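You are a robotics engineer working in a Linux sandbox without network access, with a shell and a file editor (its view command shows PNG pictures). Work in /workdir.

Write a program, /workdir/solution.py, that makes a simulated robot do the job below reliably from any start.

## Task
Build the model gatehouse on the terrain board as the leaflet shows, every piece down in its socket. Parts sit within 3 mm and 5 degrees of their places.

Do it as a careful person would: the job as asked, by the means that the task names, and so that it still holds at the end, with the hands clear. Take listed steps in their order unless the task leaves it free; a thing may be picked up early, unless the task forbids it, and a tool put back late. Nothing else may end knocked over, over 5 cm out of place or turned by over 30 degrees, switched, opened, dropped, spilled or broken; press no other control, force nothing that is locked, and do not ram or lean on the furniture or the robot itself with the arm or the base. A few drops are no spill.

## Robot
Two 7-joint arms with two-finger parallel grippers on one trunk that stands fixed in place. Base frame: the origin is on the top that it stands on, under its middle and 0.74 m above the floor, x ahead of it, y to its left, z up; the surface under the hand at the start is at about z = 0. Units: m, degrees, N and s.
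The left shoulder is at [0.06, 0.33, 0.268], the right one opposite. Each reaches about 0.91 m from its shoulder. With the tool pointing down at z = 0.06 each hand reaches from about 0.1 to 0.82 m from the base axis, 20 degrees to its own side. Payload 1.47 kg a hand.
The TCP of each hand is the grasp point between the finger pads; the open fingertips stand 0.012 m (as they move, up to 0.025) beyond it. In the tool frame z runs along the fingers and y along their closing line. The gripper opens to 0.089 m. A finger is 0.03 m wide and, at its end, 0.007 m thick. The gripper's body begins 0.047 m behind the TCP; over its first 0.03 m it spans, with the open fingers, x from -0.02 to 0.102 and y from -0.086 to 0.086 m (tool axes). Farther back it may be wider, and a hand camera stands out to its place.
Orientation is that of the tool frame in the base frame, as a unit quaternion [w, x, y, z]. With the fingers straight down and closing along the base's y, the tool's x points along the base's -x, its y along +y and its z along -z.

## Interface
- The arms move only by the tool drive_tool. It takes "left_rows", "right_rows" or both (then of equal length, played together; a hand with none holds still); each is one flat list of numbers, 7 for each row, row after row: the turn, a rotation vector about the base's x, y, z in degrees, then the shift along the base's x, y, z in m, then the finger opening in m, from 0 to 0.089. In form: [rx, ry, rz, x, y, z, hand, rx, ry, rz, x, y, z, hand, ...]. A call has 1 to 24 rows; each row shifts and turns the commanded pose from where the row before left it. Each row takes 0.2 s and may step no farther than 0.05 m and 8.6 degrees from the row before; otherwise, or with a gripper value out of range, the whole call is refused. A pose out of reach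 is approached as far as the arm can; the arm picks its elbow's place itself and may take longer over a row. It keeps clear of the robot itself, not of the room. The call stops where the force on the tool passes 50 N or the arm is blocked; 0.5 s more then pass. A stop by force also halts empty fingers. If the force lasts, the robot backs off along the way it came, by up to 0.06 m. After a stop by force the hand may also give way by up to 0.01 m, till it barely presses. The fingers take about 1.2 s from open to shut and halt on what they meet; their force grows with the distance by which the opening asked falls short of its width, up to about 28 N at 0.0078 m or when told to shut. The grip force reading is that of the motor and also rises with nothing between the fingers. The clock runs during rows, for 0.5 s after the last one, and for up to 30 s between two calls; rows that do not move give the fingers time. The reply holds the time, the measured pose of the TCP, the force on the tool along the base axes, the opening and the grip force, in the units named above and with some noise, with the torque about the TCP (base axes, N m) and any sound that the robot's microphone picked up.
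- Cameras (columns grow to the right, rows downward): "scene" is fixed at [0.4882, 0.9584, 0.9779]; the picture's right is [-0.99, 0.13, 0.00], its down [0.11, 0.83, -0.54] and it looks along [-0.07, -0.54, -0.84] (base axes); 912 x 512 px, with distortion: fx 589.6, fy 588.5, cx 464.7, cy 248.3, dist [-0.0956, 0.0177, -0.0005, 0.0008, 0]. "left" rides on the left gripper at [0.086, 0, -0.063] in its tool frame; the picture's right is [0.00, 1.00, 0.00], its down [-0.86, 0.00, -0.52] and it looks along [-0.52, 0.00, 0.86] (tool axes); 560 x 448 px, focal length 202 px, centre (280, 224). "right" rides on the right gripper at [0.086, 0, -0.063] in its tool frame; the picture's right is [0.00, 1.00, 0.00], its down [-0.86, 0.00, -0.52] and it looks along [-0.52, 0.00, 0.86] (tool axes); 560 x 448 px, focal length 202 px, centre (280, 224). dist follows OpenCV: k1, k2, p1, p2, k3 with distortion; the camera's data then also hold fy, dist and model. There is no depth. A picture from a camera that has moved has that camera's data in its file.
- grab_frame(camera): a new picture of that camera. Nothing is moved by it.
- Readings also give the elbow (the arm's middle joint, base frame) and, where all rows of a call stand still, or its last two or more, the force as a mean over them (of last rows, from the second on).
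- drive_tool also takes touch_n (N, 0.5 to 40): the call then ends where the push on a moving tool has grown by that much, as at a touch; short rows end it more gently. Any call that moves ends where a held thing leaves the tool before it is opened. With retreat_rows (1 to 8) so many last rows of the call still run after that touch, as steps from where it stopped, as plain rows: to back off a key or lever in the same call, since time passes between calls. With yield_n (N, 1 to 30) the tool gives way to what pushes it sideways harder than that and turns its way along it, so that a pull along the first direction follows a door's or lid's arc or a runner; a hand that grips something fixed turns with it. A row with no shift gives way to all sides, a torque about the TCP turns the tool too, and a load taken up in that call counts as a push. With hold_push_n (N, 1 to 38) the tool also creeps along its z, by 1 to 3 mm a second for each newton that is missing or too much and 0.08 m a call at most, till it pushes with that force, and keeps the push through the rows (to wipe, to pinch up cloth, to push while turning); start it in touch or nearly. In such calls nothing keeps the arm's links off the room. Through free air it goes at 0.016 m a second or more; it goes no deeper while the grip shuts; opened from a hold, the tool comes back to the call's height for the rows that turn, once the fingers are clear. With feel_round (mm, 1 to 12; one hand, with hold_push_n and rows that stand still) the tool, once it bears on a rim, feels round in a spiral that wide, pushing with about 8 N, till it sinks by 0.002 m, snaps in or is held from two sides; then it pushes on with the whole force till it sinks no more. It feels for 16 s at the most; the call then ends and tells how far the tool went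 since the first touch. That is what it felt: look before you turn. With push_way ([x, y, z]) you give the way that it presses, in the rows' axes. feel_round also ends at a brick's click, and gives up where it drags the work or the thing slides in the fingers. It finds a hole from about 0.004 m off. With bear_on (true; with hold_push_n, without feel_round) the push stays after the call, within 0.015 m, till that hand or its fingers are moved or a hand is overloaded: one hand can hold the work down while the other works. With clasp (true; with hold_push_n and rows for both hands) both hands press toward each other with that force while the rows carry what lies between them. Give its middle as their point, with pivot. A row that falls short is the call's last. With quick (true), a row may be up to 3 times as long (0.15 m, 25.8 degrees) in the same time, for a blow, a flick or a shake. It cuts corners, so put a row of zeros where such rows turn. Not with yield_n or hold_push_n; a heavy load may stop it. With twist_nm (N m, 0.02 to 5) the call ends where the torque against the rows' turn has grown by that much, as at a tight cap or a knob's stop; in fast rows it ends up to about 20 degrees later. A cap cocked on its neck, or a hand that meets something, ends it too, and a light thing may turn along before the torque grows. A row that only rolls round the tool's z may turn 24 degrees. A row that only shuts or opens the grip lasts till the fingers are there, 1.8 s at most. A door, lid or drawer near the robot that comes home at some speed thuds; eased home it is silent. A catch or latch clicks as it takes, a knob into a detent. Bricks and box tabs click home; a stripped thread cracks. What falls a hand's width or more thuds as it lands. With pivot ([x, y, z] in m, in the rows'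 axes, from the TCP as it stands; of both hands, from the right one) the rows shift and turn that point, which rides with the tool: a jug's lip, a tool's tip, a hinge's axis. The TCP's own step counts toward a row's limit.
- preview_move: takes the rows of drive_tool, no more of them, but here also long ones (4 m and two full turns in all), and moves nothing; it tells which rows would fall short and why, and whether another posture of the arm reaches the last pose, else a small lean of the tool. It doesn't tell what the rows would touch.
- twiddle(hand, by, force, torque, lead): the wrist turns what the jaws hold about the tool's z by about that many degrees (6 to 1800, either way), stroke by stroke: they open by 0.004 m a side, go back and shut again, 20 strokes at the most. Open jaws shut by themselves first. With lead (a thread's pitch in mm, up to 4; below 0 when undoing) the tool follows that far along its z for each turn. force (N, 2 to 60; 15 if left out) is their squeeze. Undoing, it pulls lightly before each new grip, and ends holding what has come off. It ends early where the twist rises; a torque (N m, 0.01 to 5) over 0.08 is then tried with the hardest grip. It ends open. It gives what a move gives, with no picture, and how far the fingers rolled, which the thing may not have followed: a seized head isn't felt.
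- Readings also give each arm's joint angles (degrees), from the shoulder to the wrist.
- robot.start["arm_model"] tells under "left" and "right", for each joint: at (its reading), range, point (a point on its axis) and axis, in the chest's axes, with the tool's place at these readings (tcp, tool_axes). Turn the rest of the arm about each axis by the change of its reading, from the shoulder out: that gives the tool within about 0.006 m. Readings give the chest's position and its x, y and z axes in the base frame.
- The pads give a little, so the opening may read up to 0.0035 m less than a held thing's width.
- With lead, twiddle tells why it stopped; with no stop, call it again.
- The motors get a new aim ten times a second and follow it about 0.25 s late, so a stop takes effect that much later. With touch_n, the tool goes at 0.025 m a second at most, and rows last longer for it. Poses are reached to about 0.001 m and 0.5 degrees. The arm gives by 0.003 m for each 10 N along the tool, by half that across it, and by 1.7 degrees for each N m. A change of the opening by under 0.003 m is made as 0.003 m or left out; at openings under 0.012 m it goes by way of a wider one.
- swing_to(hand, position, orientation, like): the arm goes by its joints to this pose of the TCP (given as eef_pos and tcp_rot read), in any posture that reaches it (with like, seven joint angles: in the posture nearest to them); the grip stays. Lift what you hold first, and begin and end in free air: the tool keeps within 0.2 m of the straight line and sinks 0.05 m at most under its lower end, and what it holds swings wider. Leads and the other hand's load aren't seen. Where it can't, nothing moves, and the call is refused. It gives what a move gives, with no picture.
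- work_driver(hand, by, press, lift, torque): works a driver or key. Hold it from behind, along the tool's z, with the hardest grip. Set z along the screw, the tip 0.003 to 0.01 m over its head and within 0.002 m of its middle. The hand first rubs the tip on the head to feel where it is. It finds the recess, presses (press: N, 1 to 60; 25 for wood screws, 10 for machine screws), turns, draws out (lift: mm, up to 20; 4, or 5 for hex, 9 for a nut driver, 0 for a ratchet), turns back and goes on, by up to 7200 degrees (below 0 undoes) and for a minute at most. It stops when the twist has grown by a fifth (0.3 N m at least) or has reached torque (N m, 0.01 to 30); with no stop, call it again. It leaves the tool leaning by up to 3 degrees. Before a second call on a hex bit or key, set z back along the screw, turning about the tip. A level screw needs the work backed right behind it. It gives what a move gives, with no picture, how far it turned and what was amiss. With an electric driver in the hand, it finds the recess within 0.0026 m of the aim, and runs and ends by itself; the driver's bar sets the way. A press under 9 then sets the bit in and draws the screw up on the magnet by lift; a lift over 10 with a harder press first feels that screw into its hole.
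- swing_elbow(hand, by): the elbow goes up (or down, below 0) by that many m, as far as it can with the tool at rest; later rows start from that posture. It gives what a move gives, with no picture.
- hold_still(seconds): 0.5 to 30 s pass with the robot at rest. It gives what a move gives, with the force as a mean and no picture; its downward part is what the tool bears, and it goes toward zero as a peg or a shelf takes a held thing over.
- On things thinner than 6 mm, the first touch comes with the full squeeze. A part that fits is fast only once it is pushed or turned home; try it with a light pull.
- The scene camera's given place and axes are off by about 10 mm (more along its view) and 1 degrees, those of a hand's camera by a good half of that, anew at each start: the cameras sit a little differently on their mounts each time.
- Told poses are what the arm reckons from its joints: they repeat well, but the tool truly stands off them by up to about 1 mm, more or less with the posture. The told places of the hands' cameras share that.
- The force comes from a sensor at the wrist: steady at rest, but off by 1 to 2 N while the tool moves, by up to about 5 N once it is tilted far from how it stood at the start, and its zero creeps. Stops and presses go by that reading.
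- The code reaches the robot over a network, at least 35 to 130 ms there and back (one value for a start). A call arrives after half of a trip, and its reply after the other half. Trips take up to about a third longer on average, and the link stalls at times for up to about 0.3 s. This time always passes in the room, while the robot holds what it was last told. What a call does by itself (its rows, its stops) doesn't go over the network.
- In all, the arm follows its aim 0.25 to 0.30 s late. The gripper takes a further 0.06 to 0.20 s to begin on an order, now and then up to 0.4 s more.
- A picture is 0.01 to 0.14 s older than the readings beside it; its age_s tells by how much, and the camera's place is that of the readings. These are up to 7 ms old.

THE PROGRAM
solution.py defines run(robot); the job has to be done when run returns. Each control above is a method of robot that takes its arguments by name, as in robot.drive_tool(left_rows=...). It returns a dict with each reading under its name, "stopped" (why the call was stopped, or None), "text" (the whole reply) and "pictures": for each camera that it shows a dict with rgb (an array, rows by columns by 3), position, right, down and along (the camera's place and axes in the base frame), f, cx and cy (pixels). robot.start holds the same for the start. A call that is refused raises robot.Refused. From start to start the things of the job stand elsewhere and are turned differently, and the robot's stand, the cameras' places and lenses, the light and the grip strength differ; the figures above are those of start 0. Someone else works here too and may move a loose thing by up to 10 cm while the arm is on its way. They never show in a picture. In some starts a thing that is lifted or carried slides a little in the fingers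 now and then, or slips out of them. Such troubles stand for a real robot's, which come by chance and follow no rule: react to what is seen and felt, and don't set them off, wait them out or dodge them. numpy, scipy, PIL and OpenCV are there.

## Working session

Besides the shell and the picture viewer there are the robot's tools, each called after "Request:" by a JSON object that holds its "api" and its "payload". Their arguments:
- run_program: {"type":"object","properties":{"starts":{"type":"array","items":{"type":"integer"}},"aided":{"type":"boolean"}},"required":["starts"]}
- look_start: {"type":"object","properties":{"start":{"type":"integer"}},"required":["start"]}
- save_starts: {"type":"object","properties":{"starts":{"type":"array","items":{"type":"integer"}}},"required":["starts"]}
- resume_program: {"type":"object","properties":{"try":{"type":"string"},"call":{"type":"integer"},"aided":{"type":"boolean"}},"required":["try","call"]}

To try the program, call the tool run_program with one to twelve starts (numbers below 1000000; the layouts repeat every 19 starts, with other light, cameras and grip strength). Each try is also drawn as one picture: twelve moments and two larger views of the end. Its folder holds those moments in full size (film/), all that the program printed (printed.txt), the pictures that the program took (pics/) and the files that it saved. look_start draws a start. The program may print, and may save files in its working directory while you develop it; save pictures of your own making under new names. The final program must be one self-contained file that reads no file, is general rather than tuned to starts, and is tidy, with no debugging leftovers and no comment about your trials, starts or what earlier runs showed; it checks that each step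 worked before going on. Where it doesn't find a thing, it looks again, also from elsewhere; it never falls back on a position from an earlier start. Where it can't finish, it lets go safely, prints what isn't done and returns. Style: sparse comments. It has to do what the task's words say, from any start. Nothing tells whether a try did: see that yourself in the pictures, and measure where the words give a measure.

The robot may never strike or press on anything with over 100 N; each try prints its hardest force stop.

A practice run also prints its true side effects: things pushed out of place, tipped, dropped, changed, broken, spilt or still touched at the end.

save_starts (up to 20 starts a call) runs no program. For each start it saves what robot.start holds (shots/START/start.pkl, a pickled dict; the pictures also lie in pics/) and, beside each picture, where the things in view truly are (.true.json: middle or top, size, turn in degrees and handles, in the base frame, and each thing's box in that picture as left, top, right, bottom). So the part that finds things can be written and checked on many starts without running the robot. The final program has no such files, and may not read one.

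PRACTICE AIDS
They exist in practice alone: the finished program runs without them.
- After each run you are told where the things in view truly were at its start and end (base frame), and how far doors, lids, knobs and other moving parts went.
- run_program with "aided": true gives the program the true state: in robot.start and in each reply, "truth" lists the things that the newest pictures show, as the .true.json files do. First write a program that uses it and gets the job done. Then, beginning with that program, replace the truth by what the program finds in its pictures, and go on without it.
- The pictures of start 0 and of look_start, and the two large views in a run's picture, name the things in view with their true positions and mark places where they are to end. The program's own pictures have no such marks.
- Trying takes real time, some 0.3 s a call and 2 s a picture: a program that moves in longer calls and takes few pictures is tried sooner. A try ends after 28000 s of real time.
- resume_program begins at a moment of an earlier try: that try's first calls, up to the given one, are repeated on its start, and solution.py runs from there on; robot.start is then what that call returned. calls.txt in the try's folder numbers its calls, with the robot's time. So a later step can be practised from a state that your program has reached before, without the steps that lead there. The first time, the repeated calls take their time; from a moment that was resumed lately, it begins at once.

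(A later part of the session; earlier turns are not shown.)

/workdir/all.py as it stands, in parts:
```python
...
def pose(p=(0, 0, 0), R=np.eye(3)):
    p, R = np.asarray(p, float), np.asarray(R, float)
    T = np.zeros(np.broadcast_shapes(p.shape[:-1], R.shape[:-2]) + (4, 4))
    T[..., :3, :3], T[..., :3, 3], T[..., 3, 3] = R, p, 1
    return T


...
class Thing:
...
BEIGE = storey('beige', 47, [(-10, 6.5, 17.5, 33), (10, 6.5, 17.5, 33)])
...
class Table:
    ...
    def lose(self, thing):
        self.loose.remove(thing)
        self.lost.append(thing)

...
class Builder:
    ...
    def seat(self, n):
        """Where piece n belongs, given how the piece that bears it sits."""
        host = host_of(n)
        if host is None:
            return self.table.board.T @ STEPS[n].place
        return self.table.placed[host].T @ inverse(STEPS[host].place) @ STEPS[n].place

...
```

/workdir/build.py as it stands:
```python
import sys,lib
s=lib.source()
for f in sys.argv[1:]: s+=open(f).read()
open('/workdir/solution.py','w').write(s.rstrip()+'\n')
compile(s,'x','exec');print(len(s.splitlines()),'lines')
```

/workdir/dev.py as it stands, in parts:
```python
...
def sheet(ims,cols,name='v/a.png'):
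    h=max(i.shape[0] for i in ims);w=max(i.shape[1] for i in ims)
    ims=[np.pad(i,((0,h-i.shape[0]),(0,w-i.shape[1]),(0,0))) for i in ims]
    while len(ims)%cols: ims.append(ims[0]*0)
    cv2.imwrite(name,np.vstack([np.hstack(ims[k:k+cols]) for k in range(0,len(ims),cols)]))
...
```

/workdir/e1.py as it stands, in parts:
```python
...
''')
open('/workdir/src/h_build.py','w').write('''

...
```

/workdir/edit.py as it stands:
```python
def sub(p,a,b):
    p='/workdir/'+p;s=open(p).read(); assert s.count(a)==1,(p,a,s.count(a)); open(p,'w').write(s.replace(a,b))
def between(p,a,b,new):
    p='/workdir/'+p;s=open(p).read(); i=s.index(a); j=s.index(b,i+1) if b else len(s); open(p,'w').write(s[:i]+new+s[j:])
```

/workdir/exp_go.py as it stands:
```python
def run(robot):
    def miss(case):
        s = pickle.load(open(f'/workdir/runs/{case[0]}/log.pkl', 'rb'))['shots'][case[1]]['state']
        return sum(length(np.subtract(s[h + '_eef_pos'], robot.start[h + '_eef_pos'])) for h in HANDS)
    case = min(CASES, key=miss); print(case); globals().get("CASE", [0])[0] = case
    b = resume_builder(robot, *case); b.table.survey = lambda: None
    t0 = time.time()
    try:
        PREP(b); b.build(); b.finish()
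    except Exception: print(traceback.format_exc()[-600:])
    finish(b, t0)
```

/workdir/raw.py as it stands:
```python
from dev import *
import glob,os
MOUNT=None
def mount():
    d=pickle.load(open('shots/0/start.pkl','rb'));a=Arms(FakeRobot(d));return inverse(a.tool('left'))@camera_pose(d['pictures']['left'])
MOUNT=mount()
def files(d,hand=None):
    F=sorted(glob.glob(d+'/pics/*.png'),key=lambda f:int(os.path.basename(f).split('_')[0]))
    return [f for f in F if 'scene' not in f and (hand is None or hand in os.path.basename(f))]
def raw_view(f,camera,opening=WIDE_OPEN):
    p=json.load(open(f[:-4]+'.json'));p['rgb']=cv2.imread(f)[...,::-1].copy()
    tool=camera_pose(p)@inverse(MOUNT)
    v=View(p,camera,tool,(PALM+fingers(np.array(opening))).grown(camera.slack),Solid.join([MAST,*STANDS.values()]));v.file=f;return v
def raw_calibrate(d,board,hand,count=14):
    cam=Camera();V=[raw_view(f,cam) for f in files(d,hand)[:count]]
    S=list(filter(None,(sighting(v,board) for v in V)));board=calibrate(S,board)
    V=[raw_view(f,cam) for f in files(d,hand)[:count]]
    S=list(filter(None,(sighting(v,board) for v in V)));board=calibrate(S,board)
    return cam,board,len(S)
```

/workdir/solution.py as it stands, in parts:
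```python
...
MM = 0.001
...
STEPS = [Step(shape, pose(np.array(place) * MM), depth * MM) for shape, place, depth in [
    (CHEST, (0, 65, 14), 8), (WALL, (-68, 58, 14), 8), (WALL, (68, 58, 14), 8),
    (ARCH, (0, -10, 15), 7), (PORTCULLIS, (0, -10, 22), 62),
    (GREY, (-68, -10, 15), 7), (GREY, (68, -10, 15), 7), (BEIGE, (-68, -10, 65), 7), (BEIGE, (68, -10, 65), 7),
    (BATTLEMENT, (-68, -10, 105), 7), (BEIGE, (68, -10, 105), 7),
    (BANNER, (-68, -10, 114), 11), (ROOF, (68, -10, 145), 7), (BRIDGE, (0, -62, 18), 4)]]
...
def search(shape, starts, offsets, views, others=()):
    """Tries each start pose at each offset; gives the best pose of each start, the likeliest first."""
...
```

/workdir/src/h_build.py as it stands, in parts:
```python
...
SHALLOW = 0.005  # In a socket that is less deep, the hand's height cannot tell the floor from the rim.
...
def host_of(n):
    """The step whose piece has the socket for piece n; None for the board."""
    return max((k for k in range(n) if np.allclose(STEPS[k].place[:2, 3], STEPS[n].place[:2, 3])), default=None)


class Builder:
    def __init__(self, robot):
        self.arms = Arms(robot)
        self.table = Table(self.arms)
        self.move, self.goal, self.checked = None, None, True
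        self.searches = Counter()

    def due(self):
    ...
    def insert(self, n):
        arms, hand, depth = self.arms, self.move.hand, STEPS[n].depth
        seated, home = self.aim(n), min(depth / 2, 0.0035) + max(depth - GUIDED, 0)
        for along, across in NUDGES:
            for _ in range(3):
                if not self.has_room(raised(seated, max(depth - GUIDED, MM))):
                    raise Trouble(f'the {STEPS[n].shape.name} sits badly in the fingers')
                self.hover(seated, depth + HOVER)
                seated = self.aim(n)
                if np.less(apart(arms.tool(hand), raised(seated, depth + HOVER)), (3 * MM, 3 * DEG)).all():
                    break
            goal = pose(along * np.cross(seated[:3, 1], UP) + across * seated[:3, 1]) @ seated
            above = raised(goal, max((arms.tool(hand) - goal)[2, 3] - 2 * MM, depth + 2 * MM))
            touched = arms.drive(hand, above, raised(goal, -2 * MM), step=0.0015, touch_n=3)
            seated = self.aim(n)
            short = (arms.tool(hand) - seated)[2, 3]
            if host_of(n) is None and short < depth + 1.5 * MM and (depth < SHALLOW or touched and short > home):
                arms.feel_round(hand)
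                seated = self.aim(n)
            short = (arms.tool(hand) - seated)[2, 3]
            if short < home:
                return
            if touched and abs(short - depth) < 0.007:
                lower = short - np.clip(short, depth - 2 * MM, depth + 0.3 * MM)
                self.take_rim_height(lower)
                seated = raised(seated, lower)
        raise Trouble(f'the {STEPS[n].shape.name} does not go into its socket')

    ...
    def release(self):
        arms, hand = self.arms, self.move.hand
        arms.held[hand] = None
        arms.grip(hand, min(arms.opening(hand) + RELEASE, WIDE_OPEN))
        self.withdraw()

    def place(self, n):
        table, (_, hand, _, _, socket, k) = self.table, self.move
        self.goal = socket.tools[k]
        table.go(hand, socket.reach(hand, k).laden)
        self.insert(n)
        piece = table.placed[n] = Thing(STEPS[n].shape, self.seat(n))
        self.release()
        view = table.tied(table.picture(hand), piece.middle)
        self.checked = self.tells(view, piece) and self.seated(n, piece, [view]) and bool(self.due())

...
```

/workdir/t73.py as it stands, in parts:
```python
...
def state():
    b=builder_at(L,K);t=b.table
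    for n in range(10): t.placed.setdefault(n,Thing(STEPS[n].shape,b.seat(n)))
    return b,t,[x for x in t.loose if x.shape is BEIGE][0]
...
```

```bash
cd /workdir && export OMP_NUM_THREADS=1 && awk '$2>1585 && $2<1600' runs/047_start9009/calls.txt; cat > exp_cfg.py <<'EOF'

CASES=[('046_start9009',50)]
def PREP(b):
    t, a = b.table, b.arms
    storey = next(x for x in t.loose if x.shape is BEIGE)
    if a.state['time_s'] > 1200:
        storey.T = pose((-0.111, 0.13, 0)); t.lose(storey)
    else:
        t.loose.remove(storey); t.placed[10] = Thing(BEIGE, b.seat(10)); b.checked = False
EOF
python3 build.py tail_dbg.py exp_head.py exp_cfg.py exp_go.py; head -3 runs/047_start9009/calls.txt
```

```text
878 1586.9 s swing_to
879 1588.9 s swing_to
880 1590.0 s hold_still
881 1590.0 s grab_frame
882 1591.8 s swing_to
883 1592.9 s hold_still
884 1592.9 s grab_frame
2223 lines
1 1.2 s drive_tool
2 2.5 s swing_to
3 3.5 s hold_still
```

Request:
{"api": "resume_program", "payload": {"try": "047_start9009", "call": 883, "aided": true}}

```text
start 9009: the program ran to its end; ended at 1850 s after 152 calls; force stops 0; side effects: none; picture: runs/048_start9009/film.png
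truly, at the start (base frame, m): grey tower storey middle [0.573, 0.233, 0.029], turned 123.0 degrees; grey tower storey middle [0.269, -0.055, 0.029], turned 152.0 degrees; beige tower storey middle [0.579, 0.55, 0.024], turned 80.0 degrees; beige tower storey middle [0.079, 0.179, 0.024], turned -68.0 degrees; beige tower storey middle [0.158, -0.04, 0.024], turned 146.0 degrees; battlement middle [0.718, 0.258, 0.015], turned 166.0 degrees; yellow banner middle [0.592, 0.401, 0.039], turned -128.0 degrees; red roof middle [0.192, -0.273, 0.029], turned 160.0 degrees; gate arch middle [0.514, 0.302, 0.035], turned 105.0 degrees; portcullis middle [0.486, 0.402, 0.044], turned -110.0 degrees; curtain wall middle [0.63, 0.497, 0.027], turned -36.0 degrees; curtain wall middle [0.078, -0.095, 0.027], turned -136.0 degrees; wooden bridge middle [0.214, -0.171, 0.009], turned -37.0 degrees; gatehouse leaflet middle [0.611, -0.023, 0.133], turned -137.0 degrees; terrain board middle [0.329, 0.166, 0.011], turned -135.0 degrees; slotted block middle [0.487, 0.402, 0.012], turned -110.0 degrees
truly, at the end (base frame, m): grey tower storey middle [0.271, 0.128, 0.044], turned 45.0 degrees; grey tower storey middle [0.369, 0.223, 0.044], turned -135.0 degrees; beige tower storey middle [0.271, 0.128, 0.089], turned -135.0 degrees; beige tower storey middle [0.272, 0.127, 0.129], turned 134.0 degrees; beige tower storey middle [0.37, 0.223, 0.089], turned 45.0 degrees; battlement middle [0.37, 0.223, 0.12], turned 135.0 degrees; yellow banner middle [0.371, 0.224, 0.153], turned 44.0 degrees; red roof middle [0.272, 0.127, 0.174], turned 134.0 degrees; gate arch middle [0.321, 0.176, 0.05], turned -135.0 degrees; portcullis middle [0.321, 0.175, 0.062], turned -135.0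 degrees; curtain wall middle [0.32, 0.079, 0.041], turned -135.0 degrees; curtain wall middle [0.416, 0.174, 0.041], turned -135.0 degrees; wooden bridge middle [0.284, 0.213, 0.027], turned 46.0 degrees; treasure chest middle [0.373, 0.122, 0.028], turned -135.0 degrees; gatehouse leaflet middle [0.611, -0.023, 0.133], turned -137.0 degrees; masking tape middle [0.304, -0.445, 0.013], turned -120.0 degrees
('046_start9009', 50)
rim hits 0 feels 1 slides 1 placed 14 views 38 calls 116 time 1849.9 real 348 cpu 34 MB 221
```

Request:
{"api": "resume_program", "payload": {"try": "038_start9009", "call": 624, "aided": true}}

```text
start 9009: the program ran to its end; ended at 1466 s after 248 calls; force stops 0; side effects: none; picture: runs/049_start9009/film.png
truly, at the start (base frame, m): grey tower storey middle [0.573, 0.233, 0.029], turned 123.0 degrees; grey tower storey middle [0.269, -0.055, 0.029], turned 152.0 degrees; beige tower storey middle [0.579, 0.55, 0.024], turned 80.0 degrees; beige tower storey middle [0.079, 0.179, 0.024], turned -68.0 degrees; beige tower storey middle [0.158, -0.04, 0.024], turned 146.0 degrees; battlement middle [0.718, 0.258, 0.015], turned 166.0 degrees; yellow banner middle [0.592, 0.401, 0.039], turned -128.0 degrees; red roof middle [0.192, -0.273, 0.029], turned 160.0 degrees; gate arch middle [0.514, 0.302, 0.035], turned 105.0 degrees; portcullis middle [0.486, 0.402, 0.044], turned -110.0 degrees; curtain wall middle [0.63, 0.497, 0.027], turned -36.0 degrees; curtain wall middle [0.078, -0.095, 0.027], turned -136.0 degrees; wooden bridge middle [0.214, -0.171, 0.009], turned -37.0 degrees; gatehouse leaflet middle [0.611, -0.023, 0.133], turned -137.0 degrees; terrain board middle [0.329, 0.166, 0.011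], turned -135.0 degrees; slotted block middle [0.487, 0.402, 0.012], turned -110.0 degrees
truly, at the end (base frame, m): grey tower storey middle [0.273, 0.126, 0.044], turned 45.0 degrees; grey tower storey middle [0.37, 0.222, 0.044], turned -135.0 degrees; beige tower storey middle [0.273, 0.126, 0.089], turned -135.0 degrees; beige tower storey middle [0.274, 0.126, 0.129], turned 45.0 degrees; beige tower storey middle [0.37, 0.222, 0.089], turned 45.0 degrees; battlement middle [0.37, 0.223, 0.12], turned 135.0 degrees; yellow banner middle [0.37, 0.224, 0.153], turned 44.0 degrees; red roof middle [0.274, 0.125, 0.174], turned 135.0 degrees; gate arch middle [0.321, 0.174, 0.05], turned -134.0 degrees; portcullis middle [0.322, 0.174, 0.062], turned -134.0 degrees; curtain wall middle [0.321, 0.078, 0.041], turned -135.0 degrees; curtain wall middle [0.417, 0.173, 0.041], turned -135.0 degrees; wooden bridge middle [0.284, 0.211, 0.027], turned 45.0 degrees; treasure chest middle [0.374, 0.121, 0.028], turned -135.0 degrees; gatehouse leaflet middle [0.611, -0.023, 0.133], turned -137.0 degrees; masking tape middle [0.304, -0.445, 0.013], turned -120.0 degrees
('046_start9009', 50)
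rim hits 1 feels 1 slides 2 placed 14 views 64 calls 186 time 1465.5 real 384 cpu 71 MB 241
```

```bash
cd /workdir && export OMP_NUM_THREADS=1 && python3 build.py; for r in $(ls runs | tail -2); do echo == $r; grep -E 'STEP|SABOT|FEEL|FOUND|done|Trouble|RIM|FORCE|STOPPED|^!|study|!call' runs/$r/notes.txt | cut -c1-200; done
```

```text
2069 lines
== 048_start9009
  study beige storey [-0.111, 0.13, 0.026] -> 0.81 [-0.111, 0.13, 0.026] cpu 9
  FOUND beige storey [-0.111, 0.13, 0.026] up [1.0, 0.0, 0.0]
STEP 10 beige storey t=1620 left cost 2.8 at [-0.11, 0.13, 0.03] grasp [7.7, -0.0, 36.9] z [-0.87, 0.0, -0.5] final True
STEP 11 banner t=1668 left cost 3.1 at [0.55, 0.26, 0.04] grasp [-0.0, -16.6, 55.3] z [0.0, 0.5, -0.87] final True
STEP 12 roof t=1700 left cost 1.7 at [0.19, -0.27, 0.03] grasp [-0.0, -1.7, 26.6] z [0.0, 0.26, -0.97] final True
STEP 13 bridge t=1743 left cost 3.4 at [0.21, -0.17, 0.01] grasp [0.0, -20.0, 33.8] z [0.0, 0.0, -1.0] final True
  FEEL [1.0, 5.4, 6.7] None
  done inspect
== 049_start9009
  done inspect
  study beige storey [0.272, 0.127, 0.094] -> 0.85 [0.274, 0.127, 0.092] cpu 21
  FOUND beige storey [0.274, 0.127, 0.092] up [0.17, -0.01, 0.99]
  study beige storey [0.346, 0.143, 0.048] -> 0.30 [0.362, 0.159, 0.06] cpu 30
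  study beige storey [0.27, 0.014, 0.026] -> 0.23 [0.276, 0.001, 0.026] cpu 38
  study beige storey [0.035, 0.078, 0.026] -> 0.83 [0.034, 0.078, 0.026] cpu 43
  FOUND beige storey [0.034, 0.078, 0.026] up [1.0, 0.0, 0.0]
STEP 8 beige storey t=1206 left cost 0.9 at [0.27, 0.13, 0.09] grasp [0.0, 0.0, 36.2] z [0.0, 0.0, -1.0] final True
STEP 10 beige storey t=1242 left cost 6.5 at [0.03, 0.08, 0.03] grasp [38.7, -0.0, 33.5] z [-1.0, 0.0, -0.0] final True
STEP 11 banner t=1282 left cost 3.0 at [0.55, 0.26, 0.04] grasp [-0.0, -16.6, 55.3] z [0.0, 0.5, -0.87] final True
  RIM lower 0.0
STEP 12 roof t=1323 left cost 1.7 at [0.19, -0.27, 0.03] grasp [-0.0, -1.7, 26.6] z [0.0, 0.26, -0.97] final True
STEP 13 bridge t=1368 left cost 3.3 at [0.21, -0.17, 0.01] grasp [0.0, -20.0, 33.8] z [0.0, 0.0, -1.0] final True
  STOPPED drive_tool ['feel_round', 'hold_push_n', 'left_rows', 'push_way'] stopped in row 1 (left hand): it sank and bears again, or is held from two sides; the commanded pose is now the measured one
  FEEL [0.9, 0.2, 0.9] stopped in row 1 (left hand): it sank and bears again, or is held from two sides; the commanded pose is now the measured one
  done inspect
```

```bash
cd /workdir && export OMP_NUM_THREADS=1 && python3 - <<'EOF'
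from edit import *
sub('src/h_build.py',"        self.searches = Counter()\n","        self.searches, self.set_before = Counter(), set()\n")
sub('src/h_build.py','''            if host_of(n) is None and short < depth + 1.5 * MM and (depth < SHALLOW or touched and short > home):
''','''            may_hang = (touched and short > home) or (depth < SHALLOW and n in self.set_before)
            if host_of(n) is None and may_hang and short < depth + 1.5 * MM:
''')
sub('src/h_build.py','''        piece = table.placed[n] = Thing(STEPS[n].shape, self.seat(n))
        self.release()
''','''        piece = table.placed[n] = Thing(STEPS[n].shape, self.seat(n))
        self.set_before.add(n)
        self.release()
''')
EOF
python3 build.py; python3 - <<'EOF'
import ast,re,collections
s=open('/workdir/solution.py').read();t=ast.parse(s)
words=collections.Counter(re.findall(r'[A-Za-z_]\w*',s))
names=set()
for n in ast.walk(t):
    if isinstance(n,(ast.FunctionDef,ast.ClassDef)): names.add(n.name)
    elif isinstance(n,ast.Name) and isinstance(n.ctx,ast.Store): names.add(n.id)
    elif isinstance(n,ast.Attribute) and isinstance(n.ctx,ast.Store): names.add(n.attr)
    elif isinstance(n,ast.alias): names.add(n.asname or n.name)
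print('used once:',[n for n in names if words[n]<2])
print([l.strip() for l in s.splitlines() if '#' in l])
print([l.strip() for l in s.splitlines() if re.search(r'print\(|open\(|pickle|truth',l)])
EOF
rm -rf src_bak_1140; cp -r src src_bak_1240; md5sum solution.py
```

```text
2071 lines
used once: ['__add__']
['# ---------------------------------------------------------------- geometry', "# ---------------------------------------------------------------- the robot's body", '# Rods of the left arm, link by link: two ends and a radius in mm. The right arm mirrors them.', '# ---------------------------------------------------------------- the kit (sizes in mm)', '# Brightness, redness and yellowness (logarithms, against the table top), each with its spread.', "# The leaflet's steps: each piece, its place on the board (seen from the moat) and how deep it goes in.", '# ---------------------------------------------------------------- seeing', '# ---------------------------------------------------------------- moving', 'TUCKED = np.radians([[-55, 0, 140, 0, 95], [-35, 0, 145, 0, 105]])  # Close enough to the shoulder to get past the mast.', '# The robot halts near its own shoulder, but gets by a little farther out.', '# ---------------------------------------------------------------- finding things', 'REST_PLACES = [(0.3, 0, 0.17), (0.3, 0, 0.07), (0.3, 0, 0.3), (0.37, 0, 0.1)]  # From the shoulder, the best first.', '# ---------------------------------------------------------------- choosing how to take a piece', '# A slim piece that the camera sees end on can tilt unnoticed.', '# ---------------------------------------------------------------- building', 'GUIDED = 0.045  # A piece that is this far in a deep slot may be let go; it slides home by itself.', "SHALLOW = 0.005  #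 In a socket that is less deep, the hand's height cannot tell the floor from the rim.", '# A flat piece is only caught if the fingertips close right along the ground.', "floor = 0.3 if piece.shape is CHEST else 0.42  # The chest's bands only show when they glint."]
["print(f'Trouble: {trouble}.')", "print(f'Giving up: {reason}.')", "print('Not in place:', ', '.join(STEPS[n].shape.name for n in builder.due()) + '.')", "print('All pieces are in their sockets.' if builder.checked else 'All pieces are set, but the last check failed.')"]
e415d0e315912c0e46dfcb9b95a4f0a1  solution.py
```

Request:
{"api": "run_program", "payload": {"starts": [20007,20028,20049,20070,20091]}}

```text
start 20007: the program ran to its end; ended at 830 s after 504 calls; force stops 0; side effects: none; picture: runs/050_start20007/film.png
truly, at the start (base frame, m): grey tower storey middle [0.363, 0.5, 0.029], turned 62.0 degrees; grey tower storey middle [0.524, 0.164, 0.029], turned 70.0 degrees; beige tower storey middle [0.504, 0.676, 0.024], turned -56.0 degrees; beige tower storey middle [0.248, 0.186, 0.024], turned 107.0 degrees; beige tower storey middle [0.374, -0.001, 0.024], turned 143.0 degrees; battlement middle [0.654, 0.382, 0.015], turned 35.0 degrees; yellow banner middle [0.69, 0.57, 0.039], turned 20.0 degrees; red roof middle [0.129, 0.146, 0.029], turned 118.0 degrees; gate arch middle [0.617, 0.477, 0.035], turned 6.0 degrees; portcullis middle [0.479, 0.534, 0.044], turned -122.0 degrees; curtain wall middle [0.523, 0.427, 0.027], turned 32.0 degrees; curtain wall middle [0.063, 0.068, 0.027], turned 91.0 degrees; wooden bridge middle [0.587, 0.233, 0.009], turned -36.0 degrees; treasure chest middle [0.467, 0.06, 0.014], turned 154.0 degrees; masking tape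 middle [0.375, -0.304, 0.013], turned -120.0 degrees; sanding block middle [0.191, -0.346, 0.015], turned -145.0 degrees
truly, at the end (base frame, m): grey tower storey middle [0.344, 0.266, 0.044], turned -45.0 degrees; grey tower storey middle [0.441, 0.363, 0.044], turned 135.0 degrees; beige tower storey middle [0.441, 0.363, 0.089], turned -136.0 degrees; beige tower storey middle [0.345, 0.266, 0.129], turned 134.0 degrees; beige tower storey middle [0.345, 0.266, 0.089], turned 135.0 degrees; battlement middle [0.441, 0.364, 0.12], turned 45.0 degrees; yellow banner middle [0.441, 0.364, 0.153], turned 43.0 degrees; red roof middle [0.346, 0.266, 0.174], turned 134.0 degrees; gate arch middle [0.392, 0.315, 0.05], turned 45.0 degrees; portcullis middle [0.393, 0.315, 0.062], turned -135.0 degrees; curtain wall middle [0.489, 0.315, 0.041], turned 45.0 degrees; curtain wall middle [0.392, 0.218, 0.041], turned 45.0 degrees; wooden bridge middle [0.356, 0.351, 0.027], turned 45.0 degrees; treasure chest middle [0.446, 0.262, 0.028], turned 45.0 degrees; masking tape middle [0.375, -0.304, 0.013], turned -120.0 degrees; gatehouse leaflet middle [0.657, 0.038, 0.133], turned -138.0 degrees
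All pieces are in their sockets.

start 20028: the program ran to its end; ended at 1067 s after 642 calls; force stops 0; side effects: none; picture: runs/050_start20028/film.png
truly, at the start (base frame, m): grey tower storey middle [0.342, 0.615, 0.029], turned -87.0 degrees; grey tower storey middle [0.344, 0.082, 0.029], turned 30.0 degrees; beige tower storey middle [0.441, 0.781, 0.024], turned -34.0 degrees; beige tower storey middle [0.129, 0.222, 0.024], turned 93.0 degrees; beige tower storey middle [0.445, 0.061, 0.024], turned 95.0 degrees; battlement middle [0.136, 0.495, 0.015], turned -12.0 degrees; yellow banner middle [0.157, 0.592, 0.039], turned -172.0 degrees; red roof middle [0.3, -0.069, 0.029], turned -167.0 degrees; gate arch middle [0.593, 0.683, 0.035], turned -169.0 degrees; portcullis middle [0.269, 0.615, 0.044], turned -92.0 degrees; curtain wall middle [0.087, 0.67, 0.027], turned -25.0 degrees; wooden bridge middle [0.489, 0.378, 0.009], turned 69.0 degrees; treasure chest middle [0.558, -0.057, 0.014], turned 83.0 degrees; gatehouse leaflet middle [0.672, 0.254, 0.133], turned -96.0 degrees; slotted block middle [0.27, 0.615, 0.012], turned -92.0 degrees; terrain board middle [0.315, 0.35, 0.011], turned -90.0 degrees
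truly, at the end (base frame, m): grey tower storey middle [0.305, 0.281, 0.044], turned -90.0 degrees; grey tower storey middle [0.305, 0.418, 0.044], turned 89.0 degrees; beige tower storey middle [0.306, 0.281, 0.089], turned -91.0 degrees; beige tower storey middle [0.306, 0.282, 0.129], turned 89.0 degrees; beige tower storey middle [0.306, 0.418, 0.089], turned 179.0 degrees; battlement middle [0.306, 0.417, 0.12], turned 0.0 degrees; yellow banner middle [0.306, 0.417, 0.153], turned 89.0 degrees; red roof middle [0.306, 0.283, 0.174], turned 179.0 degrees; gate arch middle [0.306, 0.351, 0.05], turned -90.0 degrees; portcullis middle [0.306, 0.35, 0.062], turned -90.0 degrees; curtain wall middle [0.373, 0.418, 0.041], turned -90.0 degrees; curtain wall middle [0.373, 0.281, 0.041], turned -90.0 degrees; wooden bridge middle [0.254, 0.35, 0.027], turned -90.0 degrees; treasure chest middle [0.381, 0.35, 0.028], turned 90.0 degrees
Trouble: the grey storey slipped out of the fingers.
Trouble: the banner slipped out of the fingers.
Trouble: the board does not show where it should.
All pieces are in their sockets.

start 20049: the program ran to its end; ended at 907 s after 541 calls; force stops 0; side effects: none; picture: runs/050_start20049/film.png
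truly, at the start (base frame, m): grey tower storey middle [0.513, 0.578, 0.029], turned -2.0 degrees; grey tower storey middle [0.529, 0.036, 0.029], turned -26.0 degrees; beige tower storey middle [0.374, 0.537, 0.024], turned 67.0 degrees; beige tower storey middle [0.13, 0.073, 0.024], turned -125.0 degrees; beige tower storey middle [0.362, 0.033, 0.024], turned -2.0 degrees; battlement middle [0.14, 0.453, 0.015], turned -80.0 degrees; yellow banner middle [0.493, 0.494, 0.039], turned 31.0 degrees; red roof middle [0.577, -0.062, 0.029], turned 3.0 degrees; gate arch middle [0.475, 0.411, 0.035], turned -42.0 degrees; portcullis middle [0.284, 0.559, 0.044], turned -90.0 degrees; curtain wall middle [0.285, 0.452, 0.027], turned 71.0 degrees; curtain wall middle [0.485, 0.254, 0.027], turned 9.0 degrees; wooden bridge middle [0.427, -0.231, 0.009], turned -107.0 degrees; treasure chest middle [0.485, -0.07, 0.014], turned 9.0 degrees; slotted block middle [0.285, 0.559, 0.012], turned -90.0 degrees; gatehouse leaflet middle [0.679, 0.256, 0.133], turned -89.0 degrees
truly, at the end (base frame, m): grey tower storey middle [0.305, 0.182, 0.044], turned 0.0 degrees; grey tower storey middle [0.305, 0.318, 0.044], turned 90.0 degrees; beige tower storey middle [0.304, 0.318, 0.089], turned -1.0 degrees; beige tower storey middle [0.305, 0.182, 0.129], turned -90.0 degrees; beige tower storey middle [0.306, 0.182, 0.089], turned -90.0 degrees; battlement middle [0.304, 0.318, 0.12], turned -91.0 degrees; yellow banner middle [0.304, 0.318, 0.153], turned 89.0 degrees; red roof middle [0.305, 0.182, 0.174], turned 0.0 degrees; gate arch middle [0.305, 0.25, 0.05], turned -91.0 degrees; portcullis middle [0.305, 0.251, 0.062], turned -91.0 degrees; curtain wall middle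 [0.372, 0.182, 0.041], turned 90.0 degrees; curtain wall middle [0.372, 0.318, 0.041], turned 90.0 degrees; wooden bridge middle [0.252, 0.25, 0.027], turned 90.0 degrees; treasure chest middle [0.379, 0.25, 0.028], turned -90.0 degrees
Trouble: there is no clear way.
All pieces are in their sockets.

start 20070: the program ran to its end; ended at 1531 s after 883 calls; force stops 0; side effects: none; picture: runs/050_start20070/film.png
truly, at the start (base frame, m): grey tower storey middle [0.149, 0.203, 0.029], turned 99.0 degrees; grey tower storey middle [0.5, -0.178, 0.029], turned -24.0 degrees; beige tower storey middle [0.422, 0.41, 0.024], turned -3.0 degrees; beige tower storey middle [0.092, -0.145, 0.024], turned -6.0 degrees; beige tower storey middle [0.106, -0.064, 0.024], turned -65.0 degrees; battlement middle [0.383, 0.286, 0.015], turned 42.0 degrees; yellow banner middle [0.278, 0.376, 0.039], turned -151.0 degrees; red roof middle [0.51, -0.341, 0.029], turned 49.0 degrees; gate arch middle [0.347, 0.499, 0.035], turned -96.0 degrees; curtain wall middle [0.503, 0.149, 0.027], turned -160.0 degrees; curtain wall middle [0.35, -0.35, 0.027], turned -81.0 degrees; wooden bridge middle [0.485, -0.037, 0.009], turned -9.0 degrees; treasure chest middle [0.355, -0.211, 0.014], turned -33.0 degrees; gatehouse leaflet middle [0.667, -0.021, 0.133], turned -91.0 degrees; terrain board middle [0.315, 0.05, 0.011], turned -90.0 degrees; slotted block middle [0.209, 0.301, 0.012], turned -56.0 degrees
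truly, at the end (base frame, m): grey tower storey middle [0.306, -0.018, 0.044], turned 0.0 degrees; grey tower storey middle [0.305, 0.118, 0.044], turned 90.0 degrees; beige tower storey middle [0.306, 0.118, 0.089], turned -90.0 degrees; beige tower storey middle [0.305, -0.018, 0.129], turned 0.0 degrees; beige tower storey middle [0.306, -0.018, 0.089], turned -90.0 degrees; battlement middle [0.306, 0.118, 0.12], turned -90.0 degrees; yellow banner middle [0.306, 0.118, 0.153], turned -91.0 degrees; red roof middle [0.305, -0.019, 0.174], turned 0.0 degrees; gate arch middle [0.305, 0.05, 0.05], turned -90.0 degrees; portcullis middle [0.306, 0.05, 0.062], turned 90.0 degrees; curtain wall middle [0.373, 0.118, 0.041], turned 90.0 degrees; curtain wall middle [0.373, -0.019, 0.041], turned 90.0 degrees; wooden bridge middle [0.253, 0.05, 0.027], turned 90.0 degrees; treasure chest middle [0.381, 0.05, 0.028], turned -90.0 degrees
Trouble: the chest slipped out of the fingers.
Trouble: the curtain wall slipped out of the fingers.
Trouble: the grey storey is not where it was.
Trouble: the grey storey slipped out of the fingers.
Trouble: the arm did not get where it should.
Trouble: the arm did not get where it should.
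Trouble: the grey storey slipped out of the fingers.
Trouble: the roof slipped out of the fingers.
Trouble: the bridge slipped out of the fingers.
All pieces are in their sockets.

start 20091: the program ran to its end; ended at 889 s after 504 calls; force stops 0; side effects: none; picture: runs/050_start20091/film.png
truly, at the start (base frame, m): grey tower storey middle [0.339, 0.254, 0.029], turned -39.0 degrees; grey tower storey middle [0.503, -0.036, 0.029], turned 146.0 degrees; beige tower storey middle [0.277, 0.537, 0.024], turned -118.0 degrees; beige tower storey middle [0.385, -0.268, 0.024], turned 1.0 degrees; beige tower storey middle [0.484, 0.074, 0.024], turned 24.0 degrees; battlement middle [0.499, 0.226, 0.015], turned 77.0 degrees; yellow banner middle [0.295, 0.396, 0.039], turned -55.0 degrees; red roof middle [0.357, -0.39, 0.029], turned -167.0 degrees; gate arch middle [0.112, 0.081, 0.035], turned -90.0 degrees; portcullis middle [0.156, 0.243, 0.044], turned -101.0 degrees; curtain wall middle [0.456, 0.401, 0.027], turned -116.0 degrees; curtain wall middle [0.51, -0.305, 0.027], turned 177.0 degrees; wooden bridge middle [0.143, -0.217, 0.009], turned 79.0 degrees; treasure chest middle [0.498, -0.161, 0.014], turned -58.0 degrees; gatehouse leaflet middle [0.669, 0.062, 0.133], turned -90.0 degrees; terrain board middle [0.315, 0.05, 0.011], turned -90.0 degrees
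truly, at the end (base frame, m): grey tower storey middle [0.302, -0.016, 0.044], turned -91.0 degrees; beige tower storey middle [0.302, -0.017, 0.129], turned 179.0 degrees; beige tower storey middle [0.302, -0.016, 0.089], turned -1.0 degrees; battlement middle [0.302, 0.119, 0.12], turned 180.0 degrees; yellow banner middle [0.302, 0.118, 0.153], turned -90.0 degrees; red roof middle [0.302, -0.017, 0.174], turned -91.0 degrees; gate arch middle [0.303, 0.051, 0.05], turned -90.0 degrees; portcullis middle [0.304, 0.051, 0.062], turned -89.0 degrees; curtain wall middle [0.371, -0.016, 0.041], turned -90.0 degrees; curtain wall middle [0.371, 0.12, 0.041], turned -90.0 degrees; wooden bridge middle [0.25, 0.052, 0.027], turned -90.0 degrees; treasure chest middle [0.378, 0.052, 0.028], turned 90.0 degrees
All pieces are in their sockets.
```

View /workdir/runs/050_start20091/film.png

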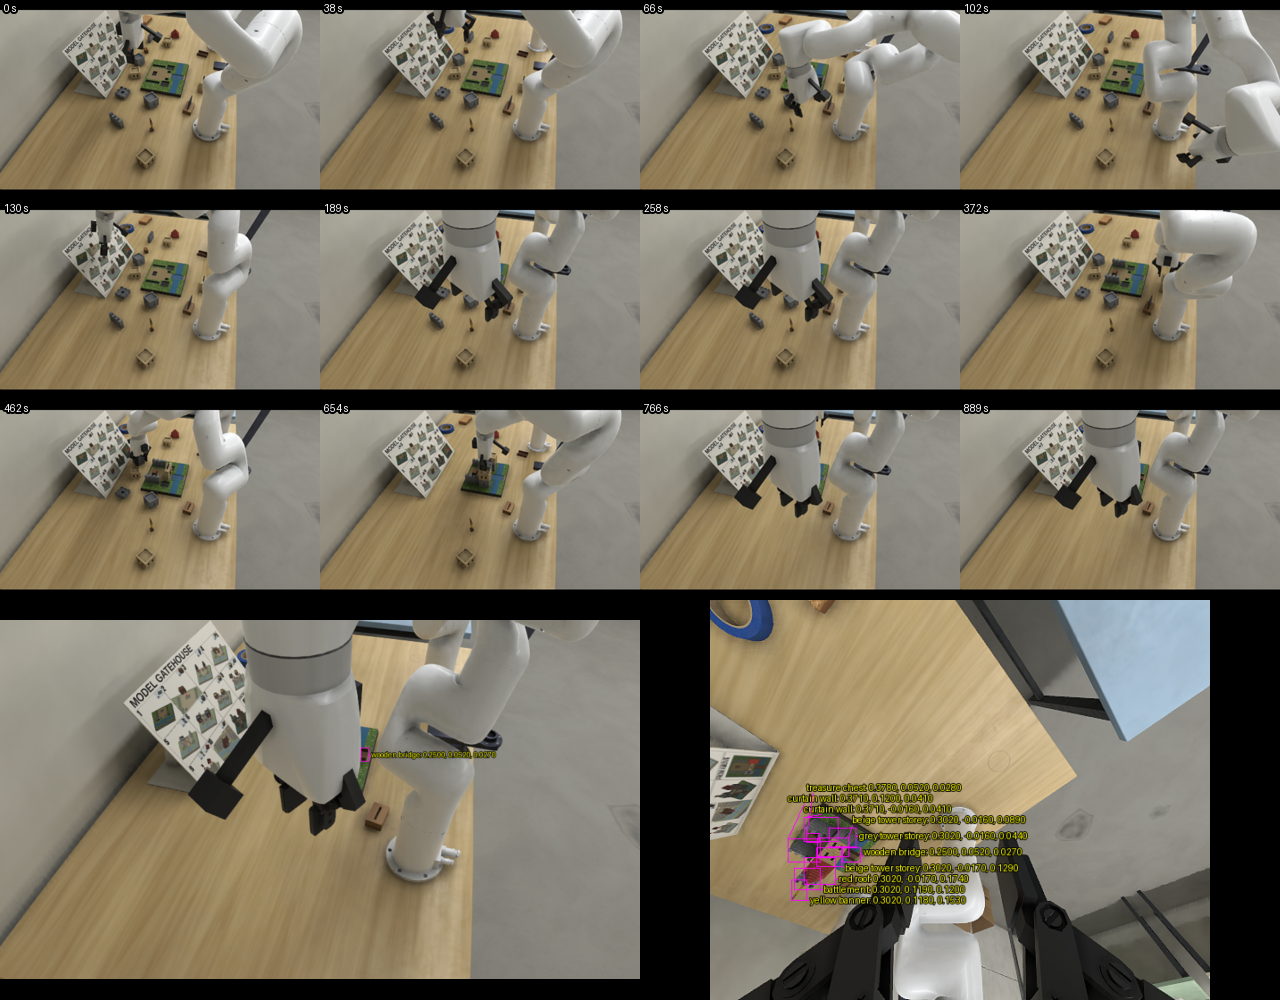

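View /workdir/runs/050_start20070/film.png

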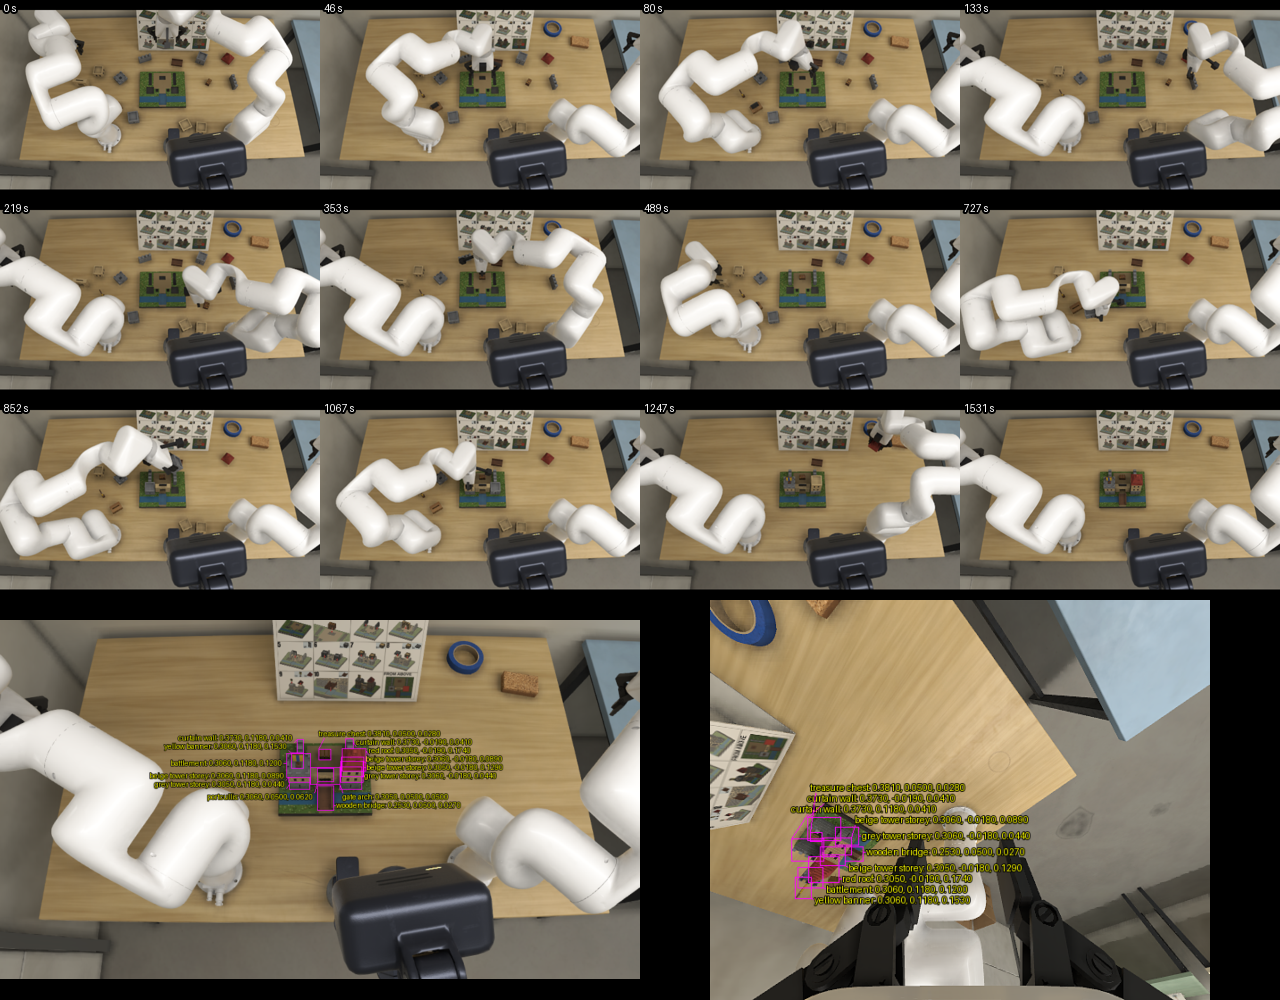

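```bash
cd /workdir && export OMP_NUM_THREADS=1 && awk '$2>700 && $2<1000 {printf "%s:%s:%s ", $1,$2,substr($4,1,2)}' runs/050_start20070/calls.txt; echo; ls runs/050_start20070/pics | grep png | wc -l; python3 - <<'EOF'
from raw import *
d='runs/050_start20070';F=files(d)
G=[l.split() for l in open(d+'/calls.txt') if 'grab_frame' in l]
print(len(F),len(G));F=F[len(F)-len(G):];ims=[]
for f,g in zip(F,G):
    if 690<float(g[1])<990:
        im=cv2.imread(f);im=(255*(im/255)**.7).astype(np.uint8);im=cv2.resize(im,None,fx=.45,fy=.45,interpolation=cv2.INTER_AREA);cv2.putText(im,f'{g[0]} {g[1]} {os.path.basename(f)[:-4]}',(3,14),0,.45,(0,255,255),1);ims.append(im)
sheet(ims,7)
EOF
```

```text
397:700.5:dr 398:702.1:dr 399:703.1:ho 400:703.2:gr 401:709.2:dr 402:710.1:sw 403:712.4:sw 404:714.8:sw 405:715.8:ho 406:715.9:gr 407:718.2:dr 408:719.2:ho 409:719.3:gr 410:722.8:dr 411:724.7:dr 412:726.7:dr 413:728.2:sw 414:730.0:dr 415:733.2:sw 416:734.3:ho 417:734.3:gr 418:739.9:sw 419:741.0:ho 420:741.0:gr 421:743.4:sw 422:745.5:sw 423:746.6:ho 424:746.7:gr 425:748.4:sw 426:749.5:ho 427:749.5:gr 428:752.1:sw 429:753.2:ho 430:753.2:gr 431:756.0:sw 432:757.1:ho 433:757.1:gr 434:760.9:sw 435:764.0:sw 436:765.1:ho 437:765.1:gr 438:767.5:sw 439:769.7:sw 440:770.7:ho 441:770.8:gr 442:785.5:dr 443:787.3:sw 444:789.1:sw 445:791.3:sw 446:792.4:ho 447:792.4:gr 448:795.4:sw 449:796.4:ho 450:796.5:gr 451:800.0:sw 452:802.8:sw 453:803.8:ho 454:803.9:gr 455:807.1:sw 456:808.2:ho 457:808.2:gr 458:822.5:dr 459:824.5:sw 460:826.3:sw 461:827.4:ho 462:827.4:gr 463:829.8:dr 464:830.8:ho 465:830.9:gr 466:835.0:dr 467:836.9:dr 468:839.1:dr 469:842.2:sw 470:851.9:sw 471:853.8:sw 472:855.2:sw 473:856.6:sw 474:858.6:sw 475:859.7:ho 476:859.7:gr 477:863.9:dr 478:864.9:ho 479:865.0:gr 480:869.0:dr 481:870.0:dr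 482:871.6:dr 483:872.7:ho 484:872.8:gr 485:874.5:sw 486:876.0:sw 487:877.5:sw 488:879.0:sw 489:880.1:ho 490:880.1:gr 491:883.0:sw 492:884.1:ho 493:884.2:gr 494:887.7:sw 495:890.5:sw 496:891.5:ho 497:891.6:gr 498:894.7:sw 499:895.8:ho 500:895.8:gr 501:898.6:dr 502:900.4:sw 503:901.4:ho 504:901.5:gr 505:903.9:dr 506:904.9:ho 507:905.0:gr 508:907.6:dr 509:909.6:dr 510:911.6:dr 511:913.0:dr 512:915.5:sw 513:917.8:sw 514:918.9:ho 515:918.9:gr 516:924.5:sw 517:925.5:ho 518:925.6:gr 519:927.9:sw 520:930.0:sw 521:931.1:ho 522:931.2:gr 523:933.6:sw 524:934.6:ho 525:934.7:gr 526:938.5:sw 527:939.5:ho 528:939.6:gr 529:941.9:sw 530:944.0:sw 531:945.0:ho 532:945.1:gr 533:948.9:sw 534:952.0:sw 535:953.1:ho 536:953.1:gr 537:955.3:sw 538:956.3:ho 539:956.4:gr 540:959.5:dr 541:961.5:sw 542:963.5:sw 543:964.5:ho 544:964.6:gr 545:967.4:dr 546:968.4:ho 547:968.5:gr 548:971.0:dr 549:972.9:dr 550:974.9:dr 551:977.5:sw 552:980.0:sw 553:981.1:ho 554:981.1:gr 555:986.1:dr 556:987.2:ho 557:987.2:gr 558:989.7:dr 559:990.8:ho 560:990.8:gr 
214
213 211
```

View /workdir/v/a.png

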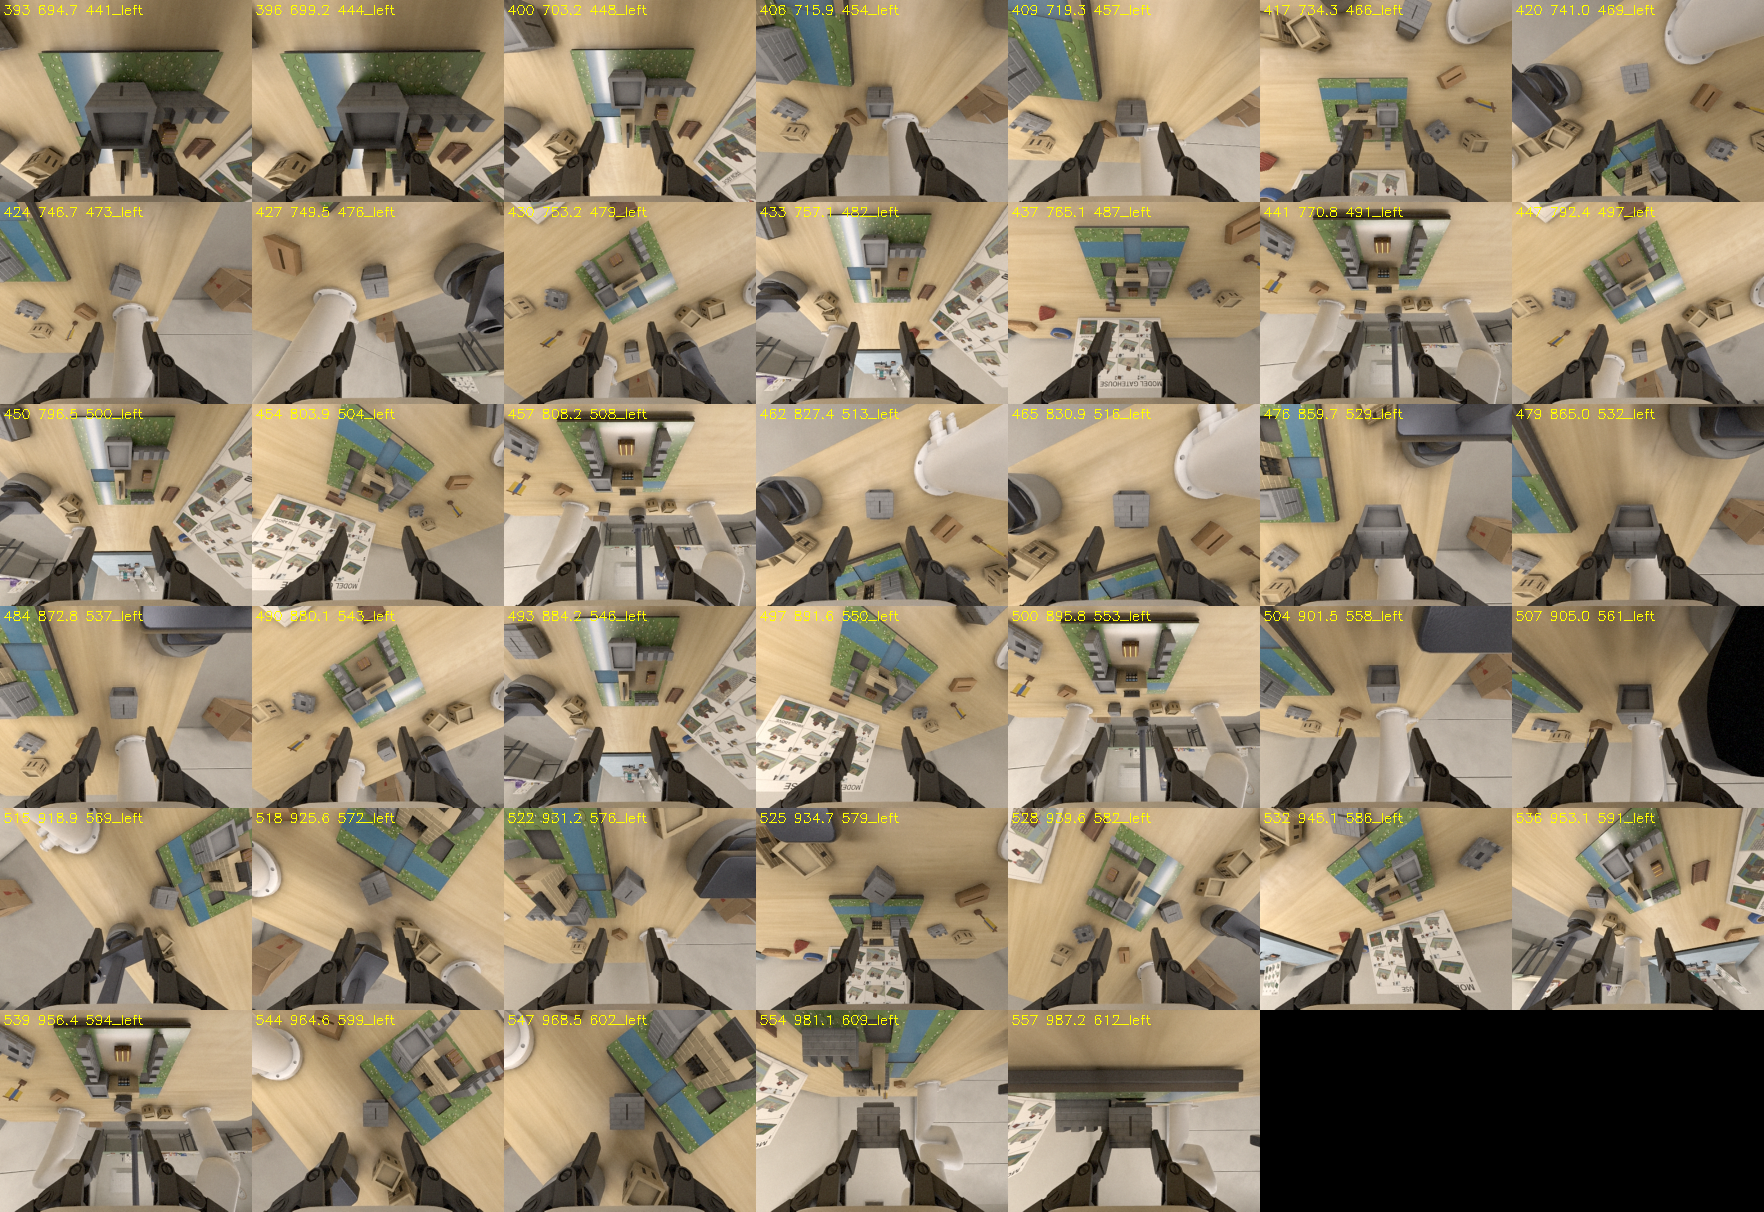

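```bash
cd /workdir && cat > probe3.py <<'EOF'
def run(robot):
    s = robot.start
    print(s['time_s'], s['stopped'], [s[k] for k in ('left_joint angles', 'right_joint angles', 'left_eef_pos', 'left_tcp_rot', 'left_contact_force')], s['text'][:300])
EOF
cp probe3.py solution.py
```

```text
(no output)
```

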